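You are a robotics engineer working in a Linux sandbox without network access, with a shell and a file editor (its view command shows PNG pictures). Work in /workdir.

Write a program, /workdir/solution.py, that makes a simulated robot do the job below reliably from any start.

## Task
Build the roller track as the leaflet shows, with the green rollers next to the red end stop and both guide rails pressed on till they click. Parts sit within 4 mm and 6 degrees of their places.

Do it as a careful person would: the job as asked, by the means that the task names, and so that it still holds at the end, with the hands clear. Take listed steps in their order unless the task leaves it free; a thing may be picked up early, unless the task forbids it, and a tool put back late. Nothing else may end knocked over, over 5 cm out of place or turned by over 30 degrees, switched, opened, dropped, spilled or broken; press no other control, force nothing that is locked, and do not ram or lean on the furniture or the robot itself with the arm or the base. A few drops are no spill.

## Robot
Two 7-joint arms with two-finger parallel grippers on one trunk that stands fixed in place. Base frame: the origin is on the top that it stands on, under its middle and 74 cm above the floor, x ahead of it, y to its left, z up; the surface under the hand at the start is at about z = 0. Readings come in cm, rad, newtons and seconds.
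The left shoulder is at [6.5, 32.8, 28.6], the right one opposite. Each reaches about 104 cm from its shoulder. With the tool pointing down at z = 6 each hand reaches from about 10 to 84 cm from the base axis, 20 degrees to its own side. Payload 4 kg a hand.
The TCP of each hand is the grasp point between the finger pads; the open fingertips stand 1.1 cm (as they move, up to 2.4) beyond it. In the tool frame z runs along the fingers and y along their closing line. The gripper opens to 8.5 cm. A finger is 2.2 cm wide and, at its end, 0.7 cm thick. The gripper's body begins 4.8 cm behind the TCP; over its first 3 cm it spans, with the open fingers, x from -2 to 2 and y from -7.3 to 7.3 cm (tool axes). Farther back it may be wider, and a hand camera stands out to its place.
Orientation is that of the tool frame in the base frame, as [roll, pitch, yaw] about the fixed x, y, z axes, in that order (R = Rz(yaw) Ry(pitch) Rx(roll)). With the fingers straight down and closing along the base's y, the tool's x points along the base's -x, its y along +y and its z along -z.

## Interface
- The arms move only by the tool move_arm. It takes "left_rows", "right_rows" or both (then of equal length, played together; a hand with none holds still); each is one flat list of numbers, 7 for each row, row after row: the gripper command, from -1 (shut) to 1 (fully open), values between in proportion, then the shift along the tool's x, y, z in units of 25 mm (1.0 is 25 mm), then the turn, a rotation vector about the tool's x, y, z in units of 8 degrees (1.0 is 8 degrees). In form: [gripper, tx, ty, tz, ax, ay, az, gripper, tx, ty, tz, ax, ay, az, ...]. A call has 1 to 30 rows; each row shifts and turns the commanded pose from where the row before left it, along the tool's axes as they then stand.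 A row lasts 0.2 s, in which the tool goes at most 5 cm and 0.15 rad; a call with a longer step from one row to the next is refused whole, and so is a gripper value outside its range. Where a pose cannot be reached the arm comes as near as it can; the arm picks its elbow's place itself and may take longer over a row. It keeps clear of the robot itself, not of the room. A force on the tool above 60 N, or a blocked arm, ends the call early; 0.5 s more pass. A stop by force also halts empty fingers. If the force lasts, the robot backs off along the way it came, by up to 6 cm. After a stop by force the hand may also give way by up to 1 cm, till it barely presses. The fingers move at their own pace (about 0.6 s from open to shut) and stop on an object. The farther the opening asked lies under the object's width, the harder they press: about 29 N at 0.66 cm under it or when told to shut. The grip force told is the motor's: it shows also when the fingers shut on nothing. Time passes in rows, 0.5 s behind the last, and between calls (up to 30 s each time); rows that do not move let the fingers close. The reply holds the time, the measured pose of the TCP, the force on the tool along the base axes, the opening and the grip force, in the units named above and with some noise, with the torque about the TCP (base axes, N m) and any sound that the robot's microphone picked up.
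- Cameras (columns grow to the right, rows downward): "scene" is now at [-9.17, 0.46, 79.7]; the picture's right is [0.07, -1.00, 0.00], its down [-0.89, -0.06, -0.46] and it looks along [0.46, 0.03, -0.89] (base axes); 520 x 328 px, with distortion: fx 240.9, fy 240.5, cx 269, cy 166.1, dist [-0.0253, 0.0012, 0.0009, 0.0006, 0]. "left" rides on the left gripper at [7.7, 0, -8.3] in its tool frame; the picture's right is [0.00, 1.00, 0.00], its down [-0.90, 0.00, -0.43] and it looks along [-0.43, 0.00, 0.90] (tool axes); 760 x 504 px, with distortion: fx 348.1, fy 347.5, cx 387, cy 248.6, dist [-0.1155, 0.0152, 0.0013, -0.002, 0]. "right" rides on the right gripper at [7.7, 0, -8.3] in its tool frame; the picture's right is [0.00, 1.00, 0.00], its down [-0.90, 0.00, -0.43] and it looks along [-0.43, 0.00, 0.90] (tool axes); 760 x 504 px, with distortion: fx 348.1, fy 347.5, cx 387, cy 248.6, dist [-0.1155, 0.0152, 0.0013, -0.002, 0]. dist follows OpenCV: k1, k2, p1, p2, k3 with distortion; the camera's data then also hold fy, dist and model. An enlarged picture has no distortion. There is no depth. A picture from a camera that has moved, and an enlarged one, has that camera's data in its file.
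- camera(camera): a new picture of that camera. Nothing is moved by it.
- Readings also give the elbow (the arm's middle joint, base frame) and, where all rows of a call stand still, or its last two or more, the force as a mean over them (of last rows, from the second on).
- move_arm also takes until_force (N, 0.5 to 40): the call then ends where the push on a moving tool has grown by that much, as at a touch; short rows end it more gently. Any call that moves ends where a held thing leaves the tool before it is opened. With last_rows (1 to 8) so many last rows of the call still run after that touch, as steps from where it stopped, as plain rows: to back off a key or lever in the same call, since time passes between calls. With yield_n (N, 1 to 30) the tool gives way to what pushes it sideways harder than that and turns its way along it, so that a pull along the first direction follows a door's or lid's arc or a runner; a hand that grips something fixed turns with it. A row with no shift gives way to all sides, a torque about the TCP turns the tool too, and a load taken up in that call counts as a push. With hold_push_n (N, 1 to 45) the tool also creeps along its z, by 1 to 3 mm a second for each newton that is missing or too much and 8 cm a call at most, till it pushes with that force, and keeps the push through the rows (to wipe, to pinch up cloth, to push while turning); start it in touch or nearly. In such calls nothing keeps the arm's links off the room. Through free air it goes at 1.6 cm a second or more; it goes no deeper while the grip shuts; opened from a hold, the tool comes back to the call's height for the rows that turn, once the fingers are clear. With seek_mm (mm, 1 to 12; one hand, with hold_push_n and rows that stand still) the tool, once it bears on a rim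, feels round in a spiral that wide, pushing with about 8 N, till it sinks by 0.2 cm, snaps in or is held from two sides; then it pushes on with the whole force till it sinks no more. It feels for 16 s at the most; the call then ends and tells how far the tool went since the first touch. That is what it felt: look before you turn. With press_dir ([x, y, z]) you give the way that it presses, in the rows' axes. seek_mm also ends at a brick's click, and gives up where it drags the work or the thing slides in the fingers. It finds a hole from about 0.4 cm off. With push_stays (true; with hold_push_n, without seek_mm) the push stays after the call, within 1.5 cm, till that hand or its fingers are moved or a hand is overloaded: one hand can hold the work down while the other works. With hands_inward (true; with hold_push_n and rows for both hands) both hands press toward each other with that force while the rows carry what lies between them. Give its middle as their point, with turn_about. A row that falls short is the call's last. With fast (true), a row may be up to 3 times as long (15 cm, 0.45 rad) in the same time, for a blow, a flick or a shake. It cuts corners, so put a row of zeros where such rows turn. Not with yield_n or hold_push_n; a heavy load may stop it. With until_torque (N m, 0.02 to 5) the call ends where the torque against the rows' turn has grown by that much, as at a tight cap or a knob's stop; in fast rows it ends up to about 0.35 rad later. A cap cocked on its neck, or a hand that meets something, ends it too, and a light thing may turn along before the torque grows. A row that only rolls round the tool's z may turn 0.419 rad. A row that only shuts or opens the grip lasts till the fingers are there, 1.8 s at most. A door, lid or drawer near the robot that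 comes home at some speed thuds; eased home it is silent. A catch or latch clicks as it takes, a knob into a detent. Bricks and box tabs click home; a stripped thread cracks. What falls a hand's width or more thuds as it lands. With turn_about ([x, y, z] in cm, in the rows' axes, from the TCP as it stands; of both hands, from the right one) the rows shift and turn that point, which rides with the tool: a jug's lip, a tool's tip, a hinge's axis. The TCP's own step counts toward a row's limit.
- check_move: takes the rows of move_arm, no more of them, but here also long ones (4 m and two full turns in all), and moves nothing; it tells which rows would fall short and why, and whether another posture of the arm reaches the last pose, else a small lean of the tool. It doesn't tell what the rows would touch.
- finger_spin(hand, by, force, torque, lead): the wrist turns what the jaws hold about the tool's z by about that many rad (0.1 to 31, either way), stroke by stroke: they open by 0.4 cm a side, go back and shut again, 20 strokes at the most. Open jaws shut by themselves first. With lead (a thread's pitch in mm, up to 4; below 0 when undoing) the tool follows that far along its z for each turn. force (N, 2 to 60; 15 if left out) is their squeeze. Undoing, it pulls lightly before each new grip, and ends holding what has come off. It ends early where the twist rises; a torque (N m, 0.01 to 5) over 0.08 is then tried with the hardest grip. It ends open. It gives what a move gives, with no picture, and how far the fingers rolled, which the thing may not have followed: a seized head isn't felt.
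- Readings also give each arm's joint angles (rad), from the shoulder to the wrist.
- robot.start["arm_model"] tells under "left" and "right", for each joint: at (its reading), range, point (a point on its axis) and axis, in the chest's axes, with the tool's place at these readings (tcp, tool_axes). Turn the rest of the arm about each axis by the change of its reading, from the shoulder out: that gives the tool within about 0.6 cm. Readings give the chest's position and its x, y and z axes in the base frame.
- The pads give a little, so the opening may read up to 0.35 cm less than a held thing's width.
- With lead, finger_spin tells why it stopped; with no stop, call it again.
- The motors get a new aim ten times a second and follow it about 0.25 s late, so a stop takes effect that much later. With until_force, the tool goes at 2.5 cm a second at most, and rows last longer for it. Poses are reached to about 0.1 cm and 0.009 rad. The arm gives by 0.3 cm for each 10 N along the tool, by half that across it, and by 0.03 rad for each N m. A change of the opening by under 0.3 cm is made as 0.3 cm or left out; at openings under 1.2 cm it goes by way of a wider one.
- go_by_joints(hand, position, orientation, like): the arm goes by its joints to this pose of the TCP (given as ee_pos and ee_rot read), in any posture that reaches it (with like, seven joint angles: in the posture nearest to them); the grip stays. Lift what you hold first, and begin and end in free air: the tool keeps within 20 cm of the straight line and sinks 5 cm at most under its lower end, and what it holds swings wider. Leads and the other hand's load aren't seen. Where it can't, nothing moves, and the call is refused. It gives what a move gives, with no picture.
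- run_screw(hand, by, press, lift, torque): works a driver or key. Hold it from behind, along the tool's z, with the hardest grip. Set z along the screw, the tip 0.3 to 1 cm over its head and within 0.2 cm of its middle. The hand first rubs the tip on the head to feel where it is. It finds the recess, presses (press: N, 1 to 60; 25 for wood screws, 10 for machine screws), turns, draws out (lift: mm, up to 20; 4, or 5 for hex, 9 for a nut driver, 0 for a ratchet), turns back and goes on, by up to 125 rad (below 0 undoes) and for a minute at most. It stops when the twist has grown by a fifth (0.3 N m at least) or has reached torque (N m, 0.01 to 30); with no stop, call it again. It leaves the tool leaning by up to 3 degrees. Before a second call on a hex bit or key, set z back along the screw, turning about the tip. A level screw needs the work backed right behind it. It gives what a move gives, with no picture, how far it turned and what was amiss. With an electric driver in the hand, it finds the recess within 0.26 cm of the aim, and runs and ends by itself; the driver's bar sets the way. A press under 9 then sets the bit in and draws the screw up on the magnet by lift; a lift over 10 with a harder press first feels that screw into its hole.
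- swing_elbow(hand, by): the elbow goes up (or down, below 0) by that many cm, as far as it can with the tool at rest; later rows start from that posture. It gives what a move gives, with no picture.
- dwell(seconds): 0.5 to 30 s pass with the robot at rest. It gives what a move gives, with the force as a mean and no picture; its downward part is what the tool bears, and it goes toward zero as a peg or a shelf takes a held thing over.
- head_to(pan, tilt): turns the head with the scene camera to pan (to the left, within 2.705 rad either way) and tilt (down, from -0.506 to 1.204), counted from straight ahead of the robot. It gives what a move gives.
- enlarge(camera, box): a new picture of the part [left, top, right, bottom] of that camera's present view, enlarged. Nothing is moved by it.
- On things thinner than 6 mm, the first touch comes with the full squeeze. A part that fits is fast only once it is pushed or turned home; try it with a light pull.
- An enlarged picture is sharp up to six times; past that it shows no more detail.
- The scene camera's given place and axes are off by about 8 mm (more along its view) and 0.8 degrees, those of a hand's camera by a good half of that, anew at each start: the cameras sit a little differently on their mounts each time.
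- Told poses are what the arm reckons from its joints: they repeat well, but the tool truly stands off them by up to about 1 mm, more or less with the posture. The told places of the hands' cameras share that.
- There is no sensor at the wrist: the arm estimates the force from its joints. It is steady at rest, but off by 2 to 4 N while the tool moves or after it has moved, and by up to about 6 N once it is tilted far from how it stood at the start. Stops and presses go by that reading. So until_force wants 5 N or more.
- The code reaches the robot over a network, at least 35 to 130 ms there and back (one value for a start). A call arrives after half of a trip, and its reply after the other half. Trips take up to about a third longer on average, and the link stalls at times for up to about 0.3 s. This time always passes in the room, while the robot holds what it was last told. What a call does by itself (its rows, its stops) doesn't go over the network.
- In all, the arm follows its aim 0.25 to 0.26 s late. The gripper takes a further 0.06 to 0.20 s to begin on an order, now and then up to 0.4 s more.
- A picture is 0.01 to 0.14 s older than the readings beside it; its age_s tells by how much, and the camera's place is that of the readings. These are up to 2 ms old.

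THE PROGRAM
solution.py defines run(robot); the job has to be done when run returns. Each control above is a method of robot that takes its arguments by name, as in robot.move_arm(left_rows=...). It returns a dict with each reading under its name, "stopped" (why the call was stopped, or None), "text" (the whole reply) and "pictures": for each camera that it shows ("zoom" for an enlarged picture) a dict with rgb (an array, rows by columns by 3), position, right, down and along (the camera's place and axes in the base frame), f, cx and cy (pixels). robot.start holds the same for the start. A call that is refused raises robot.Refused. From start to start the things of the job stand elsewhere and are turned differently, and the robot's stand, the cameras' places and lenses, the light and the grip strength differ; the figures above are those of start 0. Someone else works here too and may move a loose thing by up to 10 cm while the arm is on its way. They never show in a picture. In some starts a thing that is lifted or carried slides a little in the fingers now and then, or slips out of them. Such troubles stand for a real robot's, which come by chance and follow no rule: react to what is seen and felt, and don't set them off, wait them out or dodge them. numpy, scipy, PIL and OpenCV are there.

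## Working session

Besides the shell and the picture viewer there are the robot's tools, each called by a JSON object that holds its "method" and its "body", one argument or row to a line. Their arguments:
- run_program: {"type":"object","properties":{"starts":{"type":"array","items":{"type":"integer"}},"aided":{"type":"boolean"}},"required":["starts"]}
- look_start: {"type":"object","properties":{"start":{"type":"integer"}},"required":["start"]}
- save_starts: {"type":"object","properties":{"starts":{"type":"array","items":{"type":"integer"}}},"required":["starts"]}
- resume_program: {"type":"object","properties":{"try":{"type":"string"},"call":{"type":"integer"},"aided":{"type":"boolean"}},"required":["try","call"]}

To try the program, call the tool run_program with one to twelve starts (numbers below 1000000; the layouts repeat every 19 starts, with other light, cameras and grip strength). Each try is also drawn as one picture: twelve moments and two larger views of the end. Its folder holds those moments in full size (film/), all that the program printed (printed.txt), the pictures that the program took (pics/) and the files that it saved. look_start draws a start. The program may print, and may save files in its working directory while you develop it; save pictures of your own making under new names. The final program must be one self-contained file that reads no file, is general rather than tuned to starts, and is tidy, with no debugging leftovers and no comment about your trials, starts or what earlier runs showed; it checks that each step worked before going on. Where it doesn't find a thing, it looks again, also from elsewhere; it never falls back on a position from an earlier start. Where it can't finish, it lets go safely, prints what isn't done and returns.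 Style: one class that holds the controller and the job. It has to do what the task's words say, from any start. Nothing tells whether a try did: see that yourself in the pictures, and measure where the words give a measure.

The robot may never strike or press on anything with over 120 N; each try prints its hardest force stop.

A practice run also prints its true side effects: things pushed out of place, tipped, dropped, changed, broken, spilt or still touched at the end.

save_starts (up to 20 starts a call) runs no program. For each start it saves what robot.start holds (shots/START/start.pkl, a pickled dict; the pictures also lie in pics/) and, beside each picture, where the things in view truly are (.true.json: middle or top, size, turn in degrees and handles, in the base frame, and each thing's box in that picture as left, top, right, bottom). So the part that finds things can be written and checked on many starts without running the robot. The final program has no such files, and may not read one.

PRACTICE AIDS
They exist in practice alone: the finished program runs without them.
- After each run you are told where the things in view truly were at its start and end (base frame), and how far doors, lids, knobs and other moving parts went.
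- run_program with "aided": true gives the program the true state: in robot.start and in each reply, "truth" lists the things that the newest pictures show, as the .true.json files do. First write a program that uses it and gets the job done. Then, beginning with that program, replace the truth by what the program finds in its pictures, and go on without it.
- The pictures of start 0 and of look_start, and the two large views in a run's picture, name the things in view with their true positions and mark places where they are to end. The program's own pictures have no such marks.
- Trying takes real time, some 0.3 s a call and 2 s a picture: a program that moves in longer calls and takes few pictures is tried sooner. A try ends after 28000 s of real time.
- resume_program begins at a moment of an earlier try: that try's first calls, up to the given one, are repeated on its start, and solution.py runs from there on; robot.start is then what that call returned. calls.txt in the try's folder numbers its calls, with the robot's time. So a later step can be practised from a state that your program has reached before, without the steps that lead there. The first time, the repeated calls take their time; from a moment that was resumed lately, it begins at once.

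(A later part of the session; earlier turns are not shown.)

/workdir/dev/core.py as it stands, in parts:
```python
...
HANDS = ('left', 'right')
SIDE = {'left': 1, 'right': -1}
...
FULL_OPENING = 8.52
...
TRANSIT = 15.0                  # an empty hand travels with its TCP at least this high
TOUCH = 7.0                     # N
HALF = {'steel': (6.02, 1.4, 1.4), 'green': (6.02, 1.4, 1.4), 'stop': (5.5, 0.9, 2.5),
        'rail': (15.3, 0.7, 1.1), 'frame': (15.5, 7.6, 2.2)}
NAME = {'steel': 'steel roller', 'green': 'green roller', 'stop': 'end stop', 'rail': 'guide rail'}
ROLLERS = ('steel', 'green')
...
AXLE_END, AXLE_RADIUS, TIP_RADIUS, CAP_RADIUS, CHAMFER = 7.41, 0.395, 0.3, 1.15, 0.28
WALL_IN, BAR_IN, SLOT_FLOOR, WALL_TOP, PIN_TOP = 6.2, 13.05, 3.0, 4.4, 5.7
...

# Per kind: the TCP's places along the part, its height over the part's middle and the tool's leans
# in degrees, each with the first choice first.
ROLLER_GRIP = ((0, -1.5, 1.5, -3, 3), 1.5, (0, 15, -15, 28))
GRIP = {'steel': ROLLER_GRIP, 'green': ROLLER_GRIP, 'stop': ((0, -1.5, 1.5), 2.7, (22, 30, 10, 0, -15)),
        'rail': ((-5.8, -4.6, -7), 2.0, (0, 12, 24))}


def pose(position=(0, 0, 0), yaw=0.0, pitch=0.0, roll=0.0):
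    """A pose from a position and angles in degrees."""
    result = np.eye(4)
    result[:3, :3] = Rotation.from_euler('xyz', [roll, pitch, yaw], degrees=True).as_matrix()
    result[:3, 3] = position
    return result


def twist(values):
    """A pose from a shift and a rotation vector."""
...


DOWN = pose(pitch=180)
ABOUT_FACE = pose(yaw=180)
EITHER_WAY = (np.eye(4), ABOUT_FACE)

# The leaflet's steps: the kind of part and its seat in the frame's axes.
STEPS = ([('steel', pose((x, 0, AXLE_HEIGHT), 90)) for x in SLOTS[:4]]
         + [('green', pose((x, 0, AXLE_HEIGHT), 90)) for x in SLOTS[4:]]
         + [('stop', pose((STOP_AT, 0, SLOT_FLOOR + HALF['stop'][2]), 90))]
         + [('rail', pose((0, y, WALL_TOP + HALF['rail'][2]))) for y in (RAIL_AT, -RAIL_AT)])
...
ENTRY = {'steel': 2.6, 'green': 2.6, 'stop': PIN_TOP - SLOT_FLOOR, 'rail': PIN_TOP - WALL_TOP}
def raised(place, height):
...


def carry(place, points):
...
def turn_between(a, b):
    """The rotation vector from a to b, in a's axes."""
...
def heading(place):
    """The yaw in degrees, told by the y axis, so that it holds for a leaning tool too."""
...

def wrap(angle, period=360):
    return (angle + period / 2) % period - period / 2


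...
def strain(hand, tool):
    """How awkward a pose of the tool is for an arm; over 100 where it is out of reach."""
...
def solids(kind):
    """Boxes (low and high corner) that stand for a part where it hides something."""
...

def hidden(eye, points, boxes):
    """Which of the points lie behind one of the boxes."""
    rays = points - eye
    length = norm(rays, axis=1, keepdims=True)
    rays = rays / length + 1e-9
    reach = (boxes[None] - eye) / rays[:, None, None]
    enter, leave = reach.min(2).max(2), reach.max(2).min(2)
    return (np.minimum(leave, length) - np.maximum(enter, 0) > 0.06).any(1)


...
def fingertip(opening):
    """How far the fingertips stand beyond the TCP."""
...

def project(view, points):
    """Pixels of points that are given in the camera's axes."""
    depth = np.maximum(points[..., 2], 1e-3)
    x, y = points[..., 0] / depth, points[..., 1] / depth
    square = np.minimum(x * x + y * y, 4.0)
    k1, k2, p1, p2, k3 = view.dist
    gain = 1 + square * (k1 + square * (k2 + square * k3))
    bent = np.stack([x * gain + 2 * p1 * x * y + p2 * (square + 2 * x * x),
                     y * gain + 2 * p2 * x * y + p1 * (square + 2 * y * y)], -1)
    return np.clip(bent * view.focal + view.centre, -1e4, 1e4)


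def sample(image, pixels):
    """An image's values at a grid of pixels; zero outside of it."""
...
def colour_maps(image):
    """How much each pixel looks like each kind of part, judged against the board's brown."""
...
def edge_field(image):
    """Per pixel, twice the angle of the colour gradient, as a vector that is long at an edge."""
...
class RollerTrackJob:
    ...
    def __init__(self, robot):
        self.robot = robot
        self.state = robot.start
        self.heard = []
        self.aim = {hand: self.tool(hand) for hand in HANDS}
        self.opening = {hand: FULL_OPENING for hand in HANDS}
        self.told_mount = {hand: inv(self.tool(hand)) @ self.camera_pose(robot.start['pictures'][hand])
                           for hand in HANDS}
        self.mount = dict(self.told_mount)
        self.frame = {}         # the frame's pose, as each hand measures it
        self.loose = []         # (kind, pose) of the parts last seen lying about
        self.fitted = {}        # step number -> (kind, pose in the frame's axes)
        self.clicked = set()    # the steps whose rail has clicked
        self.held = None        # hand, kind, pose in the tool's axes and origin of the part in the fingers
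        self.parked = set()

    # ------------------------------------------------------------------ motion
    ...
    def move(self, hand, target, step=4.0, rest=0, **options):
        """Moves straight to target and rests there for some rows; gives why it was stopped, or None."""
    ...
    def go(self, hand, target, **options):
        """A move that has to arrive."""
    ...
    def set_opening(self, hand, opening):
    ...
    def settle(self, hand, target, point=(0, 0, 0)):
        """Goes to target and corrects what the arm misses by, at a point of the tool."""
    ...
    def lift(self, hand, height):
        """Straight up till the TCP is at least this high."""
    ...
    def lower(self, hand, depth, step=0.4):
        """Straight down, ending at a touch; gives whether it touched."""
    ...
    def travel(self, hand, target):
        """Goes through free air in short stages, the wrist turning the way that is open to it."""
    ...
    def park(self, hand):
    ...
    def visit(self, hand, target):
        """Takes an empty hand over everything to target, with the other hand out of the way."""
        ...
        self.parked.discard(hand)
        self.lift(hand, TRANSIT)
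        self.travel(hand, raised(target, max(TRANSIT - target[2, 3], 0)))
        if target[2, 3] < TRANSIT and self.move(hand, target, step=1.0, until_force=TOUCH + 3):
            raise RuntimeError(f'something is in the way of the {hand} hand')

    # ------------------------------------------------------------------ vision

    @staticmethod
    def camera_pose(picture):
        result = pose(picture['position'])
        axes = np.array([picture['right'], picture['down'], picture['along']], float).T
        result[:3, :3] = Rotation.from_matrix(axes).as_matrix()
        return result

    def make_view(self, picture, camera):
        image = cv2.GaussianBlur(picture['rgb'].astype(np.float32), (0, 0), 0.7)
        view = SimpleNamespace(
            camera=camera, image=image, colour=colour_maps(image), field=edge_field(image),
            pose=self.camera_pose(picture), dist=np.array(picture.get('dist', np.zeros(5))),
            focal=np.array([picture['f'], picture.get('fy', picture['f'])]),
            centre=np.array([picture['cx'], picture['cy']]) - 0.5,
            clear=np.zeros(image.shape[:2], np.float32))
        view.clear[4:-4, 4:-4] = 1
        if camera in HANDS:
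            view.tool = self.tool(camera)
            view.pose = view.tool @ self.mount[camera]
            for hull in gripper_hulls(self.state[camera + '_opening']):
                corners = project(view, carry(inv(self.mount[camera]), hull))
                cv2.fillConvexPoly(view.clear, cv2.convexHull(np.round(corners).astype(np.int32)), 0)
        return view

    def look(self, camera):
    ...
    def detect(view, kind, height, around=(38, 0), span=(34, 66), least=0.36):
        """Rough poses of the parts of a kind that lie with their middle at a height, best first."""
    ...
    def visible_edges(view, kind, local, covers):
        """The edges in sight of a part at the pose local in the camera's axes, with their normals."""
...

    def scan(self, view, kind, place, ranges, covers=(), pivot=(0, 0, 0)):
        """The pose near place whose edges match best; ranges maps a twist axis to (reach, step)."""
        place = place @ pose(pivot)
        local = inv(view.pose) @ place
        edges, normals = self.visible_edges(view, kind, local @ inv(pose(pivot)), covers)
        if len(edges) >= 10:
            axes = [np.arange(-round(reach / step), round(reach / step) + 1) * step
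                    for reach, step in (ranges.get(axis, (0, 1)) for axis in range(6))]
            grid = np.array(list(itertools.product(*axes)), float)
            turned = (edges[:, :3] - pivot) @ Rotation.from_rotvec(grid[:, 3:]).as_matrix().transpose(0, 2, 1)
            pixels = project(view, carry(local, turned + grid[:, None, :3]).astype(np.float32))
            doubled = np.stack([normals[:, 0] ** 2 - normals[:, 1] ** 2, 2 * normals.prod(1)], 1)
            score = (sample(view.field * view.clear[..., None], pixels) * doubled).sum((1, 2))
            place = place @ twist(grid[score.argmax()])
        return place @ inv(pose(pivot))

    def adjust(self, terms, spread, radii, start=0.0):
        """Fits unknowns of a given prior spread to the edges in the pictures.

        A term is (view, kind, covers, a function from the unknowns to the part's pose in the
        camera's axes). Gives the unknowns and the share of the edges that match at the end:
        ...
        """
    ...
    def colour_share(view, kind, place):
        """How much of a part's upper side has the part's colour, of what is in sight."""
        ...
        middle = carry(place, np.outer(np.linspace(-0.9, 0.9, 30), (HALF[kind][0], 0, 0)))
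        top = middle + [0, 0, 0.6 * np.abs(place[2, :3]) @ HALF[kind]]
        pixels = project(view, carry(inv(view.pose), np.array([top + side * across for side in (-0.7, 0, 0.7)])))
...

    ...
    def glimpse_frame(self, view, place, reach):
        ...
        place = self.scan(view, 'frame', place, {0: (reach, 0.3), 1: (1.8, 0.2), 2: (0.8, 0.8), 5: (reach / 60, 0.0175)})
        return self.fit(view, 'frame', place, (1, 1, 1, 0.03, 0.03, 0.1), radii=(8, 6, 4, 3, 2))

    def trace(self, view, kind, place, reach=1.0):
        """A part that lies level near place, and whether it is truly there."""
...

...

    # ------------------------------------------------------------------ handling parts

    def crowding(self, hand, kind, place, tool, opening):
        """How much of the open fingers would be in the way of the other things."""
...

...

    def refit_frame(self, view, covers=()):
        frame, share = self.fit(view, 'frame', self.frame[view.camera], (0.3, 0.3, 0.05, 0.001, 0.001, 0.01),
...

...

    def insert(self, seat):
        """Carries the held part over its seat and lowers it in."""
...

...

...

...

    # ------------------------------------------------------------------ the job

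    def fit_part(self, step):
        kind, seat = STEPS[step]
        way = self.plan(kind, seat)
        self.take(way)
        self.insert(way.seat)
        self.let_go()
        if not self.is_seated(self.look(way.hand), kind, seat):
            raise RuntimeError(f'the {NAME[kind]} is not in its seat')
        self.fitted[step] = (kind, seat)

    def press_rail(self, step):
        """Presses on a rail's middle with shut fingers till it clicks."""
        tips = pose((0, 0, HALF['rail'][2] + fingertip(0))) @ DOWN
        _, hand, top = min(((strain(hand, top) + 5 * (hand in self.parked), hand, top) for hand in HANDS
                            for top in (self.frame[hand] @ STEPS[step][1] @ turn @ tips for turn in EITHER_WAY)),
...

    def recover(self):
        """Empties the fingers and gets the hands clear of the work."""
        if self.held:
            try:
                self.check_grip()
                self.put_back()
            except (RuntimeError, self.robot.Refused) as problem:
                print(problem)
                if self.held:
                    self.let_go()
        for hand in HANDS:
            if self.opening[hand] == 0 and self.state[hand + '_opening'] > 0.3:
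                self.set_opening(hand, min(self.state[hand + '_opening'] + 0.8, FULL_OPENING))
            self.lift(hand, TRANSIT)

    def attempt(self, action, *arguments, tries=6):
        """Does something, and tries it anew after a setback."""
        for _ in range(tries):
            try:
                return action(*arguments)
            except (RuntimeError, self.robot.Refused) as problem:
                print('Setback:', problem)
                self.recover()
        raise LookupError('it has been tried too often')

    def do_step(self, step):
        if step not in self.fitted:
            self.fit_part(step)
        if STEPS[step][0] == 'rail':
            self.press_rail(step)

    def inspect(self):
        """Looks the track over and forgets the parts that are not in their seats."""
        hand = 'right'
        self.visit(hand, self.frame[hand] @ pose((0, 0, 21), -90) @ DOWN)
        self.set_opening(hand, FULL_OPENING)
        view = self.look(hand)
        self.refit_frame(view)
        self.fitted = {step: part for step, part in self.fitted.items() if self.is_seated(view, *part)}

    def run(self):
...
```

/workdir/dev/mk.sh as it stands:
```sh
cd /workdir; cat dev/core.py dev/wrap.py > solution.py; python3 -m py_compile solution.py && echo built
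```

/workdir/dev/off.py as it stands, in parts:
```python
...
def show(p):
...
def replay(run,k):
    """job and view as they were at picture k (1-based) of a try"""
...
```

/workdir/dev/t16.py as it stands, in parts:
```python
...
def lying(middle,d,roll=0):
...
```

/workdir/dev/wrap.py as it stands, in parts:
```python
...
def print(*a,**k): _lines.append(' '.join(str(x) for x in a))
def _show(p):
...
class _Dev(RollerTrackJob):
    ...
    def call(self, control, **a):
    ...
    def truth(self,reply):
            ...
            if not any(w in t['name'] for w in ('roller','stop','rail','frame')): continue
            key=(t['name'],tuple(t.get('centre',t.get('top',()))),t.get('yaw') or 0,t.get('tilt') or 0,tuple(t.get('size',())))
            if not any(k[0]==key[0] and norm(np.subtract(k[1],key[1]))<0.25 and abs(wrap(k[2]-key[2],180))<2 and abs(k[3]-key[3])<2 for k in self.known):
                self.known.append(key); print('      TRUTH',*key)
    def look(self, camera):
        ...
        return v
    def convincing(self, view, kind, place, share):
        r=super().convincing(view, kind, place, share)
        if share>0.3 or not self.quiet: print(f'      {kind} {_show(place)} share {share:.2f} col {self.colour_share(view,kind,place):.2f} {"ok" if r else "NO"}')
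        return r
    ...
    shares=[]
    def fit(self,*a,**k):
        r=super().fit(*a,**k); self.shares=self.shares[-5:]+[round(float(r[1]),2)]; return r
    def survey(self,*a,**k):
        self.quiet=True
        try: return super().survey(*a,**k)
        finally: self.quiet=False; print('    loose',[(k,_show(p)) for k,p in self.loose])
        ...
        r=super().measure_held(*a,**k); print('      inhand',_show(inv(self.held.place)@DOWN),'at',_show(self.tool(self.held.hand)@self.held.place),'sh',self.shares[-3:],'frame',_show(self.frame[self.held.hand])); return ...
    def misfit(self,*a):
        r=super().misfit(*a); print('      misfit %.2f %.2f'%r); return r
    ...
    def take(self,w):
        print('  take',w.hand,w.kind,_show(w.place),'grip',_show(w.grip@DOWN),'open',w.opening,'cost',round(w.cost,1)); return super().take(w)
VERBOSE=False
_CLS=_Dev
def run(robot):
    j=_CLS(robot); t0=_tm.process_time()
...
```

```bash
cd /workdir; python3 - <<'EOF'
p='dev/core.py'; s=open(p).read()
def rep(a,b,n=1):
    global s
    assert s.count(a)==n,(s.count(a),a)
    s=s.replace(a,b)
def between(a,b,new):
    global s
    i=s.index(a); j=s.index(b,i)
    s=s[:i]+new+s[j:]

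between("# Per kind: the TCP's places along the part","def pose(",'''# Per kind: the TCP's places along the part, its height over the part's middle and the tool's leans
# in degrees, each with the first choice first; for a part that is upright and for one on its side.
ROLLER_GRIP = ((0, -1.5, 1.5, -3, 3), 1.5, (0, 15, -15, 28))
GRIP = {'steel': ROLLER_GRIP, 'green': ROLLER_GRIP, 'stop': ((0, -1.5, 1.5), 2.7, (22, 30, 10, 0, -15)),
        'rail': ((-5.8, -4.6, -7), 2.0, (0, 12, 24))}
SIDE_GRIP = {'stop': ((-3.7,), 1.5, (0, -15)), 'rail': ((-5.8, -8.5), 1.95, (0, 12, -12))}
TAKEOVER_AT = {'stop': -1.7, 'rail': -5.8}
MEETING = (38, 0, 18)           # where one hand passes a part to the other

# How far a fit may move a part: along, across and up in cm, then roll, pitch and yaw in rad.
SLIDING = (1, 1, 0.05, 0.003, 0.003, 0.1)
TUMBLING = (1, 1, 1.5, 0.3, 0.2, 0.2)


''')
rep("""ABOUT_FACE = pose(yaw=180)
""","""ABOUT_FACE = pose(yaw=180)
ON_SIDE = pose(roll=90)
""")
rep('''def wrap(angle''','''def lying(middle, direction, roll=0.0):
    """The pose of a part whose length runs in a direction."""
    x, y, z = direction / norm(direction)
    return pose(middle, np.degrees(np.arctan2(y, x)), -np.degrees(np.arcsin(z)), roll)


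def levelled(place):
    return lying(place[:3, 3], place[:3, 0] * [1, 1, 0])


def twisted(place, about, values):
    """A pose after a twist that is given in the axes of another pose."""
    return about @ twist(values) @ inv(about) @ place


def half_height(kind, place):
    """How far a part reaches above and below its middle."""
    if kind in ROLLERS:
        return abs(place[2, 0]) * HALF[kind][0] + norm(place[2, 1:3]) * HALF[kind][1]
    return np.abs(place[2, :3]) @ HALF[kind]


def wrap(angle''')
rep('''def hidden(eye''','''def inside(kind, place, points):
    """Which of the points lie in a part."""
    local = carry(inv(place), points)
    if kind in ROLLERS:
        radius = np.where(np.abs(local[:, 0]) < HALF[kind][0], HALF[kind][1], AXLE_RADIUS)
        return (np.abs(local[:, 0]) < AXLE_END) & (norm(local[:, 1:], axis=1) < radius)
    boxes = solids(kind)[:, None]
    return ((local > boxes[:, :, 0]) & (local < boxes[:, :, 1])).all(2).any(0)


def hidden(eye''')
rep('''def project(view''','''def gripper_points(opening):
    """Points, in the tool's axes, on the fingers, their linkage and the camera."""
    y, tip = opening / 2, fingertip(opening)
    outline = [(y + thickness, tip - back) for back, outer in ((0, 0.85), (1.2, 1.2), (2.5, 1.8), (4, 3.3))
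               for thickness in (0, outer)] + [(y + 5.3, -6)]
    fingers = [(x, side * b, c) for x in (-1.2, 0, 1.2) for side in (-1, 1) for b, c in outline]
    return np.array(fingers + list(itertools.product((6, 10), (-4, 0, 4), (-7,))))


def project(view''')

rep("""        self.held = None        # hand, kind, pose in the tool's axes and origin of the part in the fingers
        self.parked = set()
""","""        self.held = None        # the hand, kind, width and pose in the tool's axes of the part in the fingers
        self.home = {}          # per kind, a level place from which a part was taken
        self.bad_grips = []     # the places of the TCP at which the fingers did not get round a part
        self.trouble = None     # the y of the working hand at the last setback
        self.parked = set()
""")

between("    def scan(self","    def adjust(self",'''    def scan(self, view, kind, place, ranges, covers=(), about=None):
        """The pose near place whose edges match best; ranges maps a twist's axis to (reach, step)."""
        about = levelled(place) if about is None else about
        edges, normals = self.visible_edges(view, kind, inv(view.pose) @ place, covers)
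        if len(edges) < 10:
            return place
        axes = [np.arange(-round(reach / step), round(reach / step) + 1) * step
                for reach, step in (ranges.get(axis, (0, 1)) for axis in range(6))]
        grid = np.array(list(itertools.product(*axes)), float)
        turned = carry(inv(about) @ place, edges[:, :3]) @ Rotation.from_rotvec(-grid[:, 3:]).as_matrix()
        pixels = project(view, carry(inv(view.pose) @ about, turned + grid[:, None, :3]).astype(np.float32))
        doubled = np.stack([normals[:, 0] ** 2 - normals[:, 1] ** 2, 2 * normals.prod(1)], 1)
        score = (sample(view.field, pixels) * doubled).sum((1, 2))
        return twisted(place, about, grid[score.argmax()])

''')
rep("""                cv2.fillConvexPoly(view.clear, cv2.convexHull(np.round(corners).astype(np.int32)), 0)
""","""                cv2.fillConvexPoly(view.clear, cv2.convexHull(np.round(corners).astype(np.int32)), 0)
        view.field = edge_field(image) * view.clear[..., None]
""")
rep("""            camera=camera, image=image, colour=colour_maps(image), field=edge_field(image),
            pose=self.camera_pose(picture), dist=np.array(picture.get('dist', np.zeros(5))),
""","""            camera=camera, image=image, colour=colour_maps(image), pose=self.camera_pose(picture),
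            dist=np.array(picture.get('dist', np.zeros(5))),
""")
between("    def fit(self","    @staticmethod\n    def colour_share",'''    def fit(self, views, kind, place, spread, covers=(), radii=(4, 3, 2, 1.5), about=None):
        """A part's pose refined on its edges, and the share of them that match."""
        about = levelled(place) if about is None else about

        def local(values, view):
            return inv(view.pose) @ twisted(place, about, values)

        values, share = self.adjust([(view, kind, covers, partial(local, view=view)) for view in views], spread, radii)
        return twisted(place, about, values), share

''')
rep("top = middle + [0, 0, 0.6 * np.abs(place[2, :3]) @ HALF[kind]]","top = middle + [0, 0, 0.6 * half_height(kind, lying((0, 0, 0), (1, 0, 0)) )]") if False else None
rep("top = middle + [0, 0, 0.6 * np.abs(place[2, :3]) @ HALF[kind]]","top = middle + [0, 0, 0.6 * np.abs(place[2, 1:3]) @ HALF[kind][1:]]")
rep("""    def convincing(self, view, kind, place, share):
        return share > 0.55 and self.colour_share(view, kind, place) > 0.35
""","""    def convincing(self, views, kind, place, share):
        return share > 0.55 and max(self.colour_share(view, kind, place) for view in views) > 0.35
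""")
rep("return self.fit(view, 'frame', place, (1, 1, 1, 0.03","return self.fit([view], 'frame', place, (1, 1, 1, 0.03")

between("    def trace(self","    # ------------------------------------------------------------------ handling parts",'''    def trace(self, views, kind, place, reach):
        """A part that lies near place, only shifted and turned, and whether it is truly there."""
        covers = self.covers(views[0].camera, frame=True)
        ranges = {0: (1.6 * reach, 0.15), 1: (reach, 0.12), 5: (0.06 * reach, 0.012)}
        place, share = self.fit(views, kind, self.scan(views[0], kind, place, ranges, covers), SLIDING, covers)
        return place, self.convincing(views, kind, place, share)

    def trace_fallen(self, views, kind, rough):
        """A part seen at rough that may lie on other things, tilted or on its side, and how well it matches."""
        hand, eye = views[0].camera, views[0].pose[:3, 3]
        covers, floor = self.covers(hand, frame=True), self.frame[hand][2, 3]
        ray = (rough[:3, 3] - eye) / (rough[2, 3] - eye[2])
        fits = [(rough, 0.0)]
        for height, rise, roll in itertools.product((1.4, 3, 4.6, 6.2), (0, -2, 2, -4.5, 4.5),
                                                    (0,) if kind in ROLLERS else (0, 90, 45, -45)):
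            place = lying(eye + ray * (floor + height - eye[2]), rough[:3, 0] + ray * rise / HALF[kind][0], roll)
            if place[2, 3] - half_height(kind, place) < floor - 1.2:
                continue
            place = self.scan(views[0], kind, place, {0: (3, 0.2), 1: (1.2, 0.15), 5: (0.09, 0.015)}, covers)
            place, share = self.fit(views, kind, place, TUMBLING, covers, radii=(8, 6, 4, 3, 2, 1.5))
            core = carry(place, np.outer(np.linspace(-0.9, 0.9, 20), (HALF[kind][0], 0, 0)))
            if core[:, 2].min() > floor - 0.6 and not any(inside(*thing, core).sum() > 3 for thing in covers
                                                          if norm(thing[1][:3, 3] - place[:3, 3]) > 0.7):
                fits.append((place, share))
        return max(fits, key=lambda fit: fit[1])

    def survey(self, y, fallen=None):
        """Looks at a strip of the work place from two sides and notes the parts that lie there.

        Parts of the kind fallen are sought in every position, the others only level on the board.
        """
        hand = 'left' if y > self.frame['left'][1, 3] - 5 else 'right'
        floor, views = self.frame[hand][2, 3], []
        for x, aside in ((27, -3), (39, 3)):
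            self.visit(hand, pose((x, np.clip(y, -45, 40) + aside, 21), 90 * SIDE[hand]) @ DOWN)
            if self.opening[hand] < FULL_OPENING:
                self.set_opening(hand, FULL_OPENING)
            views.append(self.look(hand))
        self.loose = [(kind, place) for kind, place in self.loose if abs(place[1, 3] - y) > 8]
        for kind, pair in itertools.product(NAME, (views, views[::-1])):
            if self.needed(kind) and kind != fallen:
                for rough in self.detect(pair[0], kind, floor + HALF[kind][2], (33, y), (22, 22)):
                    place, there = self.trace(pair, kind, rough, 1.5)
                    if there and not self.by_leaflet(place):
                        self.note(hand, kind, place)
        for pair in (views, views[::-1]):
            for rough in self.detect(pair[0], fallen, floor + 3, (33, y), (22, 22), 0.15) if fallen else ():
                if self.lacking(fallen) > 0 and not self.by_leaflet(rough) and not self.known(pair[0], fallen, rough):
                    place, share = self.trace_fallen(pair, fallen, rough)
                    if self.convincing(pair, fallen, place, share):
                        self.note(hand, fallen, place)

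    def by_leaflet(self, place):
        """Whether a place lies behind the frame, where the leaflet leans and shows drawn parts."""
        ahead, aside = place[:2, 3] - self.frame['left'][:2, 3]
        return ahead > HALF['frame'][0] + 1.5 and abs(aside) < 32

    def known(self, view, kind, rough):
        """Whether what a picture shows at rough is a part of the kind that has been noted before."""
        eye = view.pose[:3, 3]
        sight = carry(pose(eye), np.outer(np.linspace(0.7, 1.3, 60), rough[:3, 3] - eye))
        return any(inside(kind, place, sight).any() and abs(place[:3, 0] @ rough[:3, 0]) > 0.8
                   for other, place in self.loose + self.covers(view.camera) if other == kind)

    def note(self, hand, kind, place):
        """Takes note of a part, as fitted if it lies in a seat of its kind."""
        if kind in ROLLERS:
            place = lying(place[:3, 3], place[:3, 0])
        self.forget(place)
        for step, (other, seat) in enumerate(STEPS):
            if other == kind and abs(place[2, 2]) > 0.95 and any(self.in_seat(hand, kind, place @ turn, seat)
                                                                  for turn in EITHER_WAY):
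                self.fitted[step] = (kind, seat)
                return
        self.loose.append((kind, place))

    def forget(self, place):
        self.loose = [(kind, other) for kind, other in self.loose if norm(other[:3, 3] - place[:3, 3]) > 1.2]

    def needed(self, kind):
        return sum(other == kind and step not in self.fitted for step, (other, _) in enumerate(STEPS))

    def lacking(self, kind):
        """How many more parts of a kind the track needs than are known to lie about."""
        return self.needed(kind) - sum(other == kind for other, _ in self.loose)

    def hints(self):
        """The y of each part that the head's camera suggests and that is lacking."""
        for hand in HANDS:
            self.park(hand)
        view, frame = self.look('scene'), self.frame['left']
        for kind in NAME:
            for hint in self.detect(view, kind, frame[2, 3] + HALF[kind][2])[:self.needed(kind) + 2]:
                on_frame = (np.abs(carry(inv(frame), hint[:3, 3])[:2]) < np.add(HALF['frame'][:2], 2)).all()
                known = any(other == kind and norm(place[:3, 3] - hint[:3, 3]) < 4.5 for other, place in self.loose)
                if self.lacking(kind) > 0 and not (on_frame or known or self.by_leaflet(hint)):
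                    yield hint[1, 3]

    def search(self, kind):
        """Looks for the parts of a kind: where there was trouble, where there are hints, then all over."""
        if self.trouble is not None:
            for y in (self.trouble, self.trouble + 9, self.trouble - 9):
                if self.lacking(kind) > 0:
                    self.survey(y, fallen=kind)
            self.trouble = None
        if self.lacking(kind) > 0:
            for y in self.hints():
                self.survey(y)
        for y in (36, 22, 8, -6, -20, -34):
            if self.lacking(kind) > 0:
                self.survey(y, fallen=kind)
        if self.lacking(kind) >= max(self.needed(kind), 1):
            raise LookupError(f'no loose {NAME[kind]} is to be found')

''')

between("    def crowding(self","    def refit_frame(self",'''    def crowding(self, hand, place, tool, opening):
        """How much of the open hand would be in the way of the other things."""
        points = carry(tool, gripper_points(opening))
        blocked = points[:, 2] < min(self.frame[hand][2, 3], place[2, 3] - 0.6)
        for other, where in self.loose + self.covers(hand, frame=True):
            if other == 'frame' or norm(where[:3, 3] - place[:3, 3]) > 1.2:
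                blocked |= inside(other, where, points)
        return blocked.sum()

    def grips(self, kind):
        """Every way to take hold of a loose part of a kind, with a cost for being unusual."""
        rolls = (0, 25, -25) if kind in ROLLERS else (0, 180)
        tables = [(np.eye(4), HALF[kind][1], GRIP[kind], 0)]
        if kind in SIDE_GRIP:
            tables.append((ON_SIDE, HALF[kind][2], SIDE_GRIP[kind], 30))
        for where, turn, roll, (stance, half, (alongs, above, leans), cost) in itertools.product(
                [place for other, place in self.loose if other == kind], EITHER_WAY, rolls, tables):
            place = where @ turn @ pose(roll=roll)
            facing = place @ stance
            fallen = where[2, 3] > self.frame['left'][2, 3] + HALF[kind][2] + 0.4
            for along, lean, play in itertools.product(alongs, leans, (1.4, 0.6)) if facing[2, 2] > 0.5 else ():
                yield SimpleNamespace(
                    kind=kind, place=place, stance=stance, width=2 * half, opening=2 * half + play,
                    grip=stance @ pose((along, 0, above), pitch=lean) @ DOWN,
                    cost=(cost + 4 * leans.index(lean) + 3 * alongs.index(along) - 2 * play
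                          + 40 * abs(facing[2, 1]) - 45 * fallen))

    def plan(self, kind, seat):
        """The easiest way to bring a part to a seat."""
        ways = []
        for way in self.grips(kind):
            tool = way.place @ way.grip
            crowding = self.crowding('left', way.place, tool, way.opening)
            way.cost += 25 * (crowding > 0) + crowding + sum(15 for spot in self.bad_grips
                                                             if norm(spot - tool[:3, 3]) < 0.8)
            for hand, turn in itertools.product(HANDS, EITHER_WAY):
                goal = self.frame[hand] @ seat @ turn @ inv(way.stance) @ way.grip
                effort = strain(hand, tool) + strain(hand, goal)
                cost = (way.cost + effort + abs(wrap(heading(goal) - heading(tool))) / 45 + 3 * (hand in self.parked)
                        + 12 * (SIDE[hand] * (way.place[1, 3] - self.frame[hand][1, 3]) < 0))
                if effort < 100:
                    ways.append((cost, way, hand, seat @ turn))
        if not ways:
            self.loose = [(other, place) for other, place in self.loose if other != kind]
            raise RuntimeError(f'the {NAME[kind]} lies out of reach')
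        _, way, way.hand, way.seat = min(ways, key=lambda entry: entry[0])
        return way

    def still_there(self, hand, kind, place, reach):
        """The pose of the part that the hand is about to take."""
        seen, there = self.trace([self.look(hand)], kind, place, reach)
        if not there:
            raise RuntimeError(f'the {NAME[kind]} is not where it was')
        return seen

    def take(self, way):
        """Picks up a part as planned and lifts it over everything."""
        hand, kind, place = way.hand, way.kind, way.place
        hover = way.stance @ raised(inv(way.stance) @ way.grip, 7.5)
        self.forget(place)
        self.visit(hand, place @ hover)
        self.set_opening(hand, way.opening)
        place = self.still_there(hand, kind, place, 1.0)
        self.settle(hand, place @ hover)
        self.move(hand, self.aim[hand] @ inv(hover) @ way.grip, step=0.5, until_force=TOUCH)
        place = self.still_there(hand, kind, place, 0.5)
        if norm((inv(self.tool(hand)) @ place @ way.grip)[:3, 3]) > 0.45:
            self.bad_grips.append((place @ way.grip)[:3, 3])
            self.note(hand, kind, place)
            raise RuntimeError(f'the fingers do not get round the {NAME[kind]}')
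        if kind not in self.home or place[2, 2] > 0.998 and place[2, 3] < self.frame[hand][2, 3] + HALF[kind][2] + 0.3:
            self.home[kind] = levelled(place)
        self.grasp(hand, kind, place, way.stance, way.width)
        self.lift(hand, self.tool(hand)[2, 3] + self.skyline(kind) - place[2, 3] + half_height(kind, place))
        self.measure_held()

    def skyline(self, kind):
        """The height at which a carried part's underside passes over everything."""
        floor = self.frame['left'][2, 3]
        tops = [place[2, 3] + half_height(other, place) for other, place in self.loose + self.covers('left')]
        return max(tops + [floor + PIN_TOP]) + 0.4 + 0.1 * HALF[kind][0]

    def grasp(self, hand, kind, place, stance, width):
        """Shuts the fingers on a part, which squares it between them."""
        self.set_opening(hand, 0.0)
        local = inv(self.tool(hand)) @ place @ stance
        squared = pose(np.clip(local[:3, 3], (-99, -0.15, -99), (99, 0.15, 99)),
                       pitch=np.degrees(np.arctan2(-local[2, 0], local[0, 0])))
        self.held = SimpleNamespace(hand=hand, kind=kind, width=width, place=squared @ inv(stance))
        self.check_grip()

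    def check_grip(self):
        held = self.held
        if abs(self.state[held.hand + '_opening'] - held.width + 0.1) > 0.35:
            self.held = None
            raise RuntimeError(f'the {NAME[held.kind]} is not in the fingers')

    def measure_held(self):
        """Measures how the part sits in the fingers; gives the picture."""
        self.check_grip()
        held = self.held
        view = self.look(held.hand)
        before = view.tool @ held.place
        slid = self.scan(view, held.kind, before, {0: (2.0, 0.1), 2: (1.2, 0.2), 4: (0.28, 0.0175)}, about=view.tool)
        fits = [self.fit([view], held.kind, guess, (2, 0.1, 2, 0.005, 0.5, 0.01), about=view.tool)
                for guess in (before, slid)]
        place, share = fits[int(fits[1][1] > fits[0][1] - 0.02)]
        if share < 0.65:
            raise RuntimeError(f'it is not clear how the {NAME[held.kind]} sits in the fingers')
        held.place = inv(view.tool) @ place
        return view

''')
between("    def refit_frame(self","    def misfit(self",'''    def refit_frame(self, view):
        held = [(self.held.kind, view.tool @ self.held.place)] if self.held else []
        frame, share = self.fit([view], 'frame', self.frame[view.camera], (0.3, 0.3, 0.05, 0.001, 0.001, 0.01),
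                                self.covers(view.camera) + held, radii=(5, 3, 2, 1.5))
        if share > 0.4:
            self.frame[view.camera] = frame

''')
between("    def insert(self","    # ------------------------------------------------------------------ the job",'''    def in_seat(self, hand, kind, place, seat):
        beside, above = self.misfit(hand, kind, place, seat)
        return beside < 0.5 and above < 0.85

    def carry_over(self, place, height=0.0):
        """Carries the held part over everything till it hangs above a place, by at least this height."""
        held = self.held
        now = self.tool(held.hand) @ held.place
        skyline = self.skyline(held.kind)
        self.lift(held.hand, self.tool(held.hand)[2, 3] + skyline - now[2, 3] + half_height(held.kind, now) - 0.3)
        height = max(height, skyline - place[2, 3] + HALF[held.kind][2])
        self.travel(held.hand, raised(place, height) @ inv(held.place))
        return height

    def insert(self, seat):
        """Carries the held part over its seat and lowers it in."""
        held = self.held
        hand, kind = held.hand, held.kind
        hover = ENTRY[kind] + 0.7

        def over_seat():
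            return raised(self.frame[hand] @ seat, hover) @ inv(held.place)

        self.carry_over(self.frame[hand] @ seat, hover + 1)
        self.refit_frame(self.measure_held())
        for shift in ((0, 0), (0, 0), (0.12, 0), (-0.12, 0), (0, 0.12), (0, -0.12)):
            for _ in range(4):
                target = over_seat()
                self.settle(hand, pose((*shift, 0)) @ target, held.place[:3, 3])
                self.refit_frame(self.measure_held())
                if self.misfit(hand, kind, raised(target @ held.place, -hover), seat)[0] < 0.08:
                    break
            self.lower(hand, hover + 0.6, step=0.25)
            self.refit_frame(self.measure_held())
            beside, above = self.misfit(hand, kind, self.tool(hand) @ held.place, seat)
            if beside < 0.4 and above < 0.9:
                return
            self.lift(hand, over_seat()[2, 3])
        raise RuntimeError(f'the {NAME[kind]} does not go into its seat')

    def let_go(self):
        held, self.held = self.held, None
        self.set_opening(held.hand, held.width + 0.7)
        self.lift(held.hand, TRANSIT)

    def is_seated(self, view, kind, seat):
        """Whether a picture shows a part of the kind in a seat."""
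        hand = view.camera
        covers = [(other, place) for other, place in self.covers(hand)
                  if norm(place[:3, 3] - (self.frame[hand] @ seat)[:3, 3]) > 0.1]
        place = self.scan(view, kind, self.frame[hand] @ seat, {0: (0.2, 0.1), 1: (0.3, 0.1)}, covers)
        place, share = self.fit([view], kind, place, (0.3, 0.3, 0.2, 0.005, 0.02, 0.02), covers)
        return self.convincing([view], kind, place, share + 0.1) and self.in_seat(hand, kind, place, seat)

    def put_down(self):
        """Sets the held part down, as it lies in the fingers, at a place that a part was taken from."""
        held = self.held
        stance = np.eye(4) if abs(held.place[1, 1]) > 0.7 else inv(ON_SIDE)
        place = min((self.home[held.kind] @ turn @ stance for turn in EITHER_WAY),
                    key=lambda place: strain(held.hand, place @ inv(held.place)))
        self.lower(held.hand, self.carry_over(place) + HALF[held.kind][2])
        self.let_go()
        self.note(held.hand, held.kind, raised(place, half_height(held.kind, place) - HALF[held.kind][2]))

    def stand_up(self):
        """Passes a part that was taken lying on its side to the other hand, which sets it down upright."""
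        giver, kind = self.held.hand, self.held.kind
        taker = HANDS[1 - HANDS.index(giver)]
        meeting = pose(MEETING, roll=-45 * SIDE[giver])
        self.carry_over(pose((MEETING[0] - 5, *MEETING[1:])) @ inv(ON_SIDE))
        self.travel(giver, meeting @ inv(ON_SIDE) @ inv(self.held.place))
        self.measure_held()
        place = self.tool(giver) @ self.held.place @ ON_SIDE @ pose(roll=90 * SIDE[giver]) @ ABOUT_FACE
        place = self.frame[taker] @ inv(self.frame[giver]) @ place
        grip = pose((TAKEOVER_AT[kind], 0, GRIP[kind][1])) @ DOWN
        self.set_opening(taker, 2 * HALF[kind][1] + 2)
        self.parked.discard(taker)
        self.travel(taker, place @ raised(grip, 8))
        self.settle(taker, place @ raised(grip, 6))
        self.go(taker, place @ grip, step=0.5, until_force=TOUCH + 3)
        self.grasp(taker, kind, place, np.eye(4), 2 * HALF[kind][1])
        self.set_opening(giver, 2 * HALF[kind][2] + 1.5)
        self.go(giver, self.aim[giver] @ pose((0, 0, -8)), step=2)
        self.park(giver)
        self.measure_held()
        self.put_down()

''')
between("    def fit_part(self","    def press_rail(self",'''    def fit_part(self, step):
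        kind, seat = STEPS[step]
        way = self.plan(kind, seat)
        self.take(way)
        if way.stance is ON_SIDE:
            self.stand_up()
            return
        self.insert(way.seat)
        self.let_go()
        if not self.is_seated(self.look(way.hand), kind, seat):
            raise RuntimeError(f'the {NAME[kind]} is not in its seat')
        self.fitted[step] = (kind, seat)

''')
between("    def recover(self","def run(robot)",'''    def recover(self):
        """Empties the fingers and gets the hands clear of the work."""
        if self.held:
            self.check_grip()
            self.put_down()
        for hand in HANDS:
            if self.opening[hand] == 0 and self.state[hand + '_opening'] > 0.3:
                self.set_opening(hand, min(self.state[hand + '_opening'] + 0.8, FULL_OPENING))
            self.lift(hand, TRANSIT)

    def attempt(self, action, *arguments, tries=8):
        """Does something, and tries it anew after a setback."""
        for number in range(tries):
            try:
                if number:
                    self.recover()
                return action(*arguments)
            except (RuntimeError, self.robot.Refused) as problem:
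                print('Setback:', problem)
                for hand in set(HANDS) - self.parked:
                    self.trouble = self.tool(hand)[1, 3]
        raise LookupError('it has been tried too often')

    def do_step(self, step):
        kind = STEPS[step][0]
        for _ in range(3):
            if step not in self.fitted:
                self.search(kind)
            if step not in self.fitted:
                self.fit_part(step)
        if step not in self.fitted:
            raise RuntimeError(f'the {NAME[kind]} keeps falling over')
        if kind == 'rail' and step not in self.clicked:
            self.press_rail(step)

    def inspect(self):
        """Looks the track over and forgets the parts that are not in their seats."""
        hand = 'right'
        self.visit(hand, self.frame[hand] @ pose((0, 0, 21), -90) @ DOWN)
        self.set_opening(hand, FULL_OPENING)
        view = self.look(hand)
        self.refit_frame(view)
        self.fitted = {step: part for step, part in self.fitted.items() if self.is_seated(view, *part)}
        self.trouble = self.frame[hand][1, 3]

    def build(self):
        self.attempt(self.raise_elbows, tries=2)
        rough = self.attempt(self.find_frame, tries=2)
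        for hand in HANDS:
            self.attempt(self.calibrate, hand, rough, tries=3)
        self.trouble = None
        before_rails = sum(kind != 'rail' for kind, _ in STEPS)
        for count in (before_rails, len(STEPS)):
            for step in range(count):
                self.attempt(self.do_step, step)
            self.attempt(self.inspect, tries=2)

    def withdraw(self):
        self.recover()
        for hand in HANDS:
            self.park(hand)

    def run(self):
        for action in (self.build, partial(self.attempt, self.withdraw, tries=3)):
            try:
                action()
            except LookupError as problem:
                print('Giving up:', problem)
        missing = [f'{NAME[kind]} of step {step + 1}' for step, (kind, _) in enumerate(STEPS)
                   if step not in self.fitted or kind == 'rail' and step not in self.clicked]
        print('Not done: ' + ', '.join(missing) if missing else 'The roller track is built.')


''')
open(p,'w').write(s)

p='dev/wrap.py'; s=open(p).read()
rep("""    def convincing(self, view, kind, place, share):
        r=super().convincing(view, kind, place, share)
        if share>0.3 or not self.quiet: print(f'      {kind} {_show(place)} share {share:.2f} col {self.colour_share(view,kind,place):.2f} {"ok" if r else "NO"}')""",
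"""    def convincing(self, views, kind, place, share):
        r=super().convincing(views, kind, place, share)
        if share>0.4 or not self.quiet: print(f'      {kind} {_show(place)} share {share:.2f} col {max(self.colour_share(v,kind,place) for v in views):.2f} {"ok" if r else "NO"}')""")
rep("        self.quiet=True\n","        self.quiet=True; print('  SURVEY',a,k)\n")
rep("'cost',round(w.cost,1))","'cost',round(w.cost,1),'SIDE' if w.stance is ON_SIDE else '')")
rep("tuple(t.get('size',())))","tuple(t.get('foot_top_z',())))")
rep("and abs(k[3]-key[3])<2 for","and (abs(k[3]-key[3])<2 or 'roller' in k[0]) for")
open(p,'w').write(s)
EOF
cat > dev/drop2.py <<'EOF'

DROPS=set(range(9)); SHARE=(0.15,1.0); SEED=0
class _Drop(_Dev):
    step=None; dropped=set()
    def do_step(self,step):
        self.step=step; return super().do_step(step)
    def insert(self, seat):
        if self.step in self.dropped or self.step not in DROPS: return super().insert(seat)
        self.dropped.add(self.step)
        rng=np.random.default_rng(SEED+self.step+10*int(abs(self.robot.start['pictures']['scene']['position'][0])*1000))
        share=rng.uniform(*SHARE)
        held=self.held; hand,kind=held.hand,held.kind
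        place=self.frame[hand]@seat
        goal=raised(place,max(ENTRY[kind]+1.7,self.skyline(kind)-place[2,3]+HALF[kind][2]))@inv(held.place)
        start=self.aim[hand]
        def at(f):
            p=start@twist(np.r_[0,0,0,f*turn_between(start,goal)]); p[:3,3]=start[:3,3]+f*(goal[:3,3]-start[:3,3]); return p
        L=norm(goal[:3,3]-start[:3,3]); v=1.7
        f0=max(share-5*v/L,0)
        if f0>0: self.travel(hand,at(f0))
        a=self.aim[hand]; step=inv(a)@at(f0+v/L)
        rv=Rotation.from_matrix(step[:3,:3]).as_rotvec()
        op=2*(held.width+0.4)/FULL_OPENING-1
        rows=[[-1 if r<2 else op,*(step[:3,3]/2.5),*(rv/np.radians(8))] for r in range(6)]
        self.call('move_arm',**{hand+'_rows':np.ravel(rows).tolist()})
        self.aim[hand]=self.tool(hand); self.opening[hand]=held.width+0.4; self.held=None
        print(' DROP',kind,'share %.2f'%share,_show(self.tool(hand)@DOWN))
        raise RuntimeError('forced '+kind)
_CLS=_Drop
EOF
cat dev/core.py dev/wrap.py dev/drop2.py > solution.py; python3 -m py_compile solution.py && echo ok; python3 -m pyflakes dev/core.py; awk 'length>120' dev/core.py
cd dev; export OMP_NUM_THREADS=1; cat > t18.py <<'EOF'
from off import *
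J,v=replay('014_start11',14)
J.home={};J.bad_grips=[];J.parked=set()
for kind,step in (('steel',0),('green',4),('stop',6),('rail',7)):
    t=time.time(); w=J.plan(kind,STEPS[step][1]); print(kind,w.hand,show(w.place),show(w.grip@DOWN),w.cost,w.opening,round(time.time()-t,1))
EOF
python3 t18.py
```

```text
ok
        place = self.scan(view, 'frame', place, {0: (reach, 0.3), 1: (1.8, 0.2), 2: (0.8, 0.8), 5: (reach / 60, 0.0175)})
steel right (array([ 32.504, -29.407,   2.592]), array([  0.  ,   0.  , -90.27])) (array([0. , 0. , 1.5]), array([ 0., -0.,  0.])) -2.7999986910664783 4.199999999999999 1.3
green right (array([ 38.491, -29.485,   2.585]), array([ 0.000e+00,  1.000e-02, -9.022e+01])) (array([0. , 0. , 1.5]), array([ 0., -0.,  0.])) -2.7999993573807687 4.199999999999999 1.0
stop right (array([26.381, 34.876,  3.69 ]), array([ 4.000e-02,  4.000e-02, -9.005e+01])) (array([0. , 0. , 2.7]), array([ 0., 22.,  0.])) -2.772269968821763 3.2 0.1
rail right (array([ 33.593, -14.407,   2.262]), array([ 0.12, -0.04, -0.32])) (array([-5.8,  0. ,  2. ]), array([ 0., -0.,  0.])) -2.7166848136588717 2.8 0.2
python3.13: No module named pyflakes
```

```bash
cd /workdir; python3 - <<'EOF'
p='dev/core.py'; s=open(p).read()
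def rep(a,b,n=1):
    global s
    assert s.count(a)==n,(s.count(a),a)
    s=s.replace(a,b)
rep("""        meeting = pose(MEETING, roll=-45 * SIDE[giver])
        self.carry_over(pose((MEETING[0] - 5, *MEETING[1:])) @ inv(ON_SIDE))
        self.travel(giver, meeting @ inv(ON_SIDE) @ inv(self.held.place))
        self.measure_held()
        place = self.tool(giver) @ self.held.place @ ON_SIDE @ pose(roll=90 * SIDE[giver]) @ ABOUT_FACE
        place = self.frame[taker] @ inv(self.frame[giver]) @ place
""","""        turn = EITHER_WAY[int(abs(heading(self.tool(giver))) > 100)]
        self.carry_over(pose(np.subtract(MEETING, (5, 0, 0))) @ turn @ inv(ON_SIDE))
        given = pose(MEETING, roll=-45 * SIDE[giver]) @ turn @ inv(ON_SIDE)
        self.travel(giver, given @ inv(self.held.place))
        self.measure_held()
        place = (self.frame[taker] @ inv(self.frame[giver]) @ self.tool(giver) @ self.held.place
                 @ inv(given) @ pose(MEETING, roll=45 * SIDE[giver]) @ turn @ ABOUT_FACE)
""")
rep("""        place = self.scan(view, 'frame', place, {0: (reach, 0.3), 1: (1.8, 0.2), 2: (0.8, 0.8), 5: (reach / 60, 0.0175)})
""","""        ranges = {0: (reach, 0.3), 1: (1.8, 0.2), 2: (0.8, 0.8), 5: (reach / 60, 0.0175)}
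        place = self.scan(view, 'frame', place, ranges)
""")
open(p,'w').write(s)
EOF
cat dev/core.py dev/wrap.py dev/drop2.py > solution.py; python3 -m py_compile solution.py && echo ok
```

```text
ok
```

{"method": "run_program", "body": {
  "starts": [3,4],
  "aided": true
}}

```text
start 3: the program ran to its end; ended at 128 s after 66 calls; force stops 0; side effects: none; picture: runs/017_start3/film.png
truly, at the start (base frame, cm): steel roller middle [32.5, 35.0, 2.6], turned 0.0 degrees; steel roller middle [44.5, 35.0, 2.6], turned 0.0 degrees; steel roller middle [32.5, -29.5, 2.6], turned 0.0 degrees; steel roller middle [44.5, -29.5, 2.6], turned 0.0 degrees; green brake roller middle [38.8, 32.2, 2.6], turned -9.0 degrees; green brake roller middle [38.5, -29.5, 2.6], turned 0.0 degrees; end stop middle [26.5, 35.0, 3.7], turned 0.0 degrees; guide rail middle [33.5, -14.5, 2.3], turned 0.0 degrees; guide rail middle [33.5, -18.9, 2.3], turned 0.0 degrees; brown work board middle [32.5, 5.0, 0.9], turned -90.0 degrees; track frame middle [32.5, 15.0, 4.1], turned 0.0 degrees; leaflet middle [59.9, 8.0, 13.3], turned -90.0 degrees
truly, at the end (base frame, cm): steel roller middle [32.5, 35.0, 2.6], turned 0.0 degrees; steel roller middle [44.5, 35.0, 2.6], turned 0.0 degrees; steel roller middle [32.5, -29.5, 2.6], turned 0.0 degrees; steel roller middle [42.2, -25.8, 3.2], turned -2.0 degrees; green brake roller middle [38.8, 32.2, 2.6], turned -9.0 degrees; green brake roller middle [38.5, -29.5, 2.6], turned 0.0 degrees; end stop middle [26.5, 35.0, 3.7], turned 0.0 degrees; guide rail middle [33.5, -14.5, 2.3], turned 0.0 degrees; guide rail middle [33.5, -18.9, 2.3], turned 0.0 degrees; brown work board middle [32.5, 5.0, 0.9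], turned -90.0 degrees; orange t-shirt middle [59.7, -34.8, 4.0], its own corners (two of the hem, then the upper outer ends) [[55.3, -35.4, 0.6], [59.8, -35.5, 0.5], [65.2, -42.5, 0.5], [58.4, -23.7, 0.5]], the middle of its top edge [64.4, -33.2, 0.6], 19% lying open; white clothes tub middle [59.9, -34.0, 3.8], turned -90.0 degrees; bundle of card pads middle [60.6, 57.0, 1.4], turned -87.0 degrees; leaflet middle [59.9, 8.0, 13.3], turned -90.0 degrees; track frame middle [32.5, 15.0, 4.1], turned 0.0 degrees
   ~~~~~~~~~~~~~~~^^^^^^
  File "solution.py", line 1207, in do_step
    print('STEP',step,STEPS[step][0],'t',self.state['time']); return super().do_step(step)
                                                                     ~~~~~~~~~~~~~~~^^^^^^
  File "solution.py", line 1108, in do_step
    self.search(kind)
    ~~~~~~~~~~~^^^^^^
  File "solution.py", line 817, in search
    self.survey(y, fallen=kind)
    ~~~~~~~~~~~^^^^^^^^^^^^^^^^
  File "solution.py", line 1198, in survey
    try: return super().survey(*a,**k)
                ~~~~~~~~~~~~~~^^^^^^^^
  File "solution.py", line 761, in survey
    if self.lacking(fallen) > 0 and not self.by_leaflet(rough) and not self.known(pair[0], fallen, rough):
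                                                                       ~~~~~~~~~~^^^^^^^^^^^^^^^^^^^^^^^^
TypeError: 'list' object is not cal
calls 66 pics 20 t 128.4 cpu 31 maxelb 35.5

start 4: the program ran to its end; ended at 143 s after 68 calls; force stops 0; side effects: none; picture: runs/017_start4/film.png
truly, at the start (base frame, cm): steel roller middle [32.5, 35.0, 2.6], turned 0.0 degrees; steel roller middle [44.5, 35.0, 2.6], turned 0.0 degrees; steel roller middle [32.5, -29.5, 2.6], turned 0.0 degrees; steel roller middle [44.5, -29.5, 2.6], turned 0.0 degrees; green brake roller middle [38.5, 35.0, 2.6], turned 0.0 degrees; green brake roller middle [38.5, -29.5, 2.6], turned 0.0 degrees; end stop middle [26.5, 35.0, 3.7], turned 0.0 degrees; guide rail middle [33.5, -14.5, 2.3], turned 0.0 degrees; guide rail middle [33.5, -18.9, 2.3], turned 0.0 degrees; leaflet middle [60.1, 7.4, 13.3], turned -90.0 degrees; brown work board middle [32.5, 5.0, 0.9], turned -90.0 degrees; track frame middle [32.5, 15.0, 4.1], turned 0.0 degrees; bundle of card pads middle [60.6, 57.0, 1.4], turned -87.0 degrees; orange t-shirt middle [59.7, -34.7, 4.0], its own corners (two of the hem, then the upper outer ends) [[55.3, -35.4, 0.6], [59.8, -35.5, 0.5], [65.2, -42.5, 0.5], [58.4, -23.7, 0.5]], the middle of its top edge [64.4, -33.2, 0.6], 19% lying open; white clothes tub middle [59.9, -34.0, 3.8], turned -90.0 degrees
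truly, at the end (base frame, cm): steel roller middle [32.5, 35.0, 2.6], turned 0.0 degrees; steel roller middle [44.5, 35.0, 2.6], turned 0.0 degrees; steel roller middle [32.5, -29.5, 2.6], turned 0.0 degrees; steel roller middle [39.4, -20.8, 4.5], turned 28.0 degrees; green brake roller middle [38.5, 35.0, 2.6], turned 0.0 degrees; green brake roller middle [38.5, -29.5, 2.6], turned 0.0 degrees; end stop middle [26.5, 35.0, 3.7], turned 0.0 degrees; guide rail middle [33.5, -14.5, 2.3], turned 0.0 degrees; guide rail middle [33.5, -18.9, 2.3], turned 0.0 degrees; brown work board middle [32.5, 5.0, 0.9], turned -90.0 degrees; leaflet middle [60.1, 7.4, 13.3], turned -90.0 degrees; track frame middle [32.5, 15.0, 4.1], turned 0.0 degrees; bundle of card pads middle [60.6, 57.0, 1.4], turned -87.0 degrees; orange t-shirt middle [59.7, -34.7, 4.0], its own corners (two of the hem, then the upper outer ends) [[55.3, -35.4, 0.6], [59.8, -35.5, 0.5], [65.2, -42.5, 0.5], [58.4, -23.7, 0.5]], the middle of its top edge [64.4, -33.2, 0.6], 19% lying open; white clothes tub middle [59.9, -34.0, 3.8], turned -90.0 degrees
  ~~~~~~~~~~~~~~~^^^^^^
  File "solution.py", line 1207, in do_step
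    print('STEP',step,STEPS[step][0],'t',self.state['time']); return super().do_step(step)
                                                                     ~~~~~~~~~~~~~~~^^^^^^
  File "solution.py", line 1108, in do_step
    self.search(kind)
    ~~~~~~~~~~~^^^^^^
  File "solution.py", line 817, in search
    self.survey(y, fallen=kind)
    ~~~~~~~~~~~^^^^^^^^^^^^^^^^
  File "solution.py", line 1198, in survey
    try: return super().survey(*a,**k)
                ~~~~~~~~~~~~~~^^^^^^^^
  File "solution.py", line 761, in survey
    if self.lacking(fallen) > 0 and not self.by_leaflet(rough) and not self.known(pair[0], fallen, rough):
                                                                       ~~~~~~~~~~^^^^^^^^^^^^^^^^^^^^^^^^
TypeError: 'list' object is not cal
calls 68 pics 20 t 143.3 cpu 32 maxelb 35.81
```

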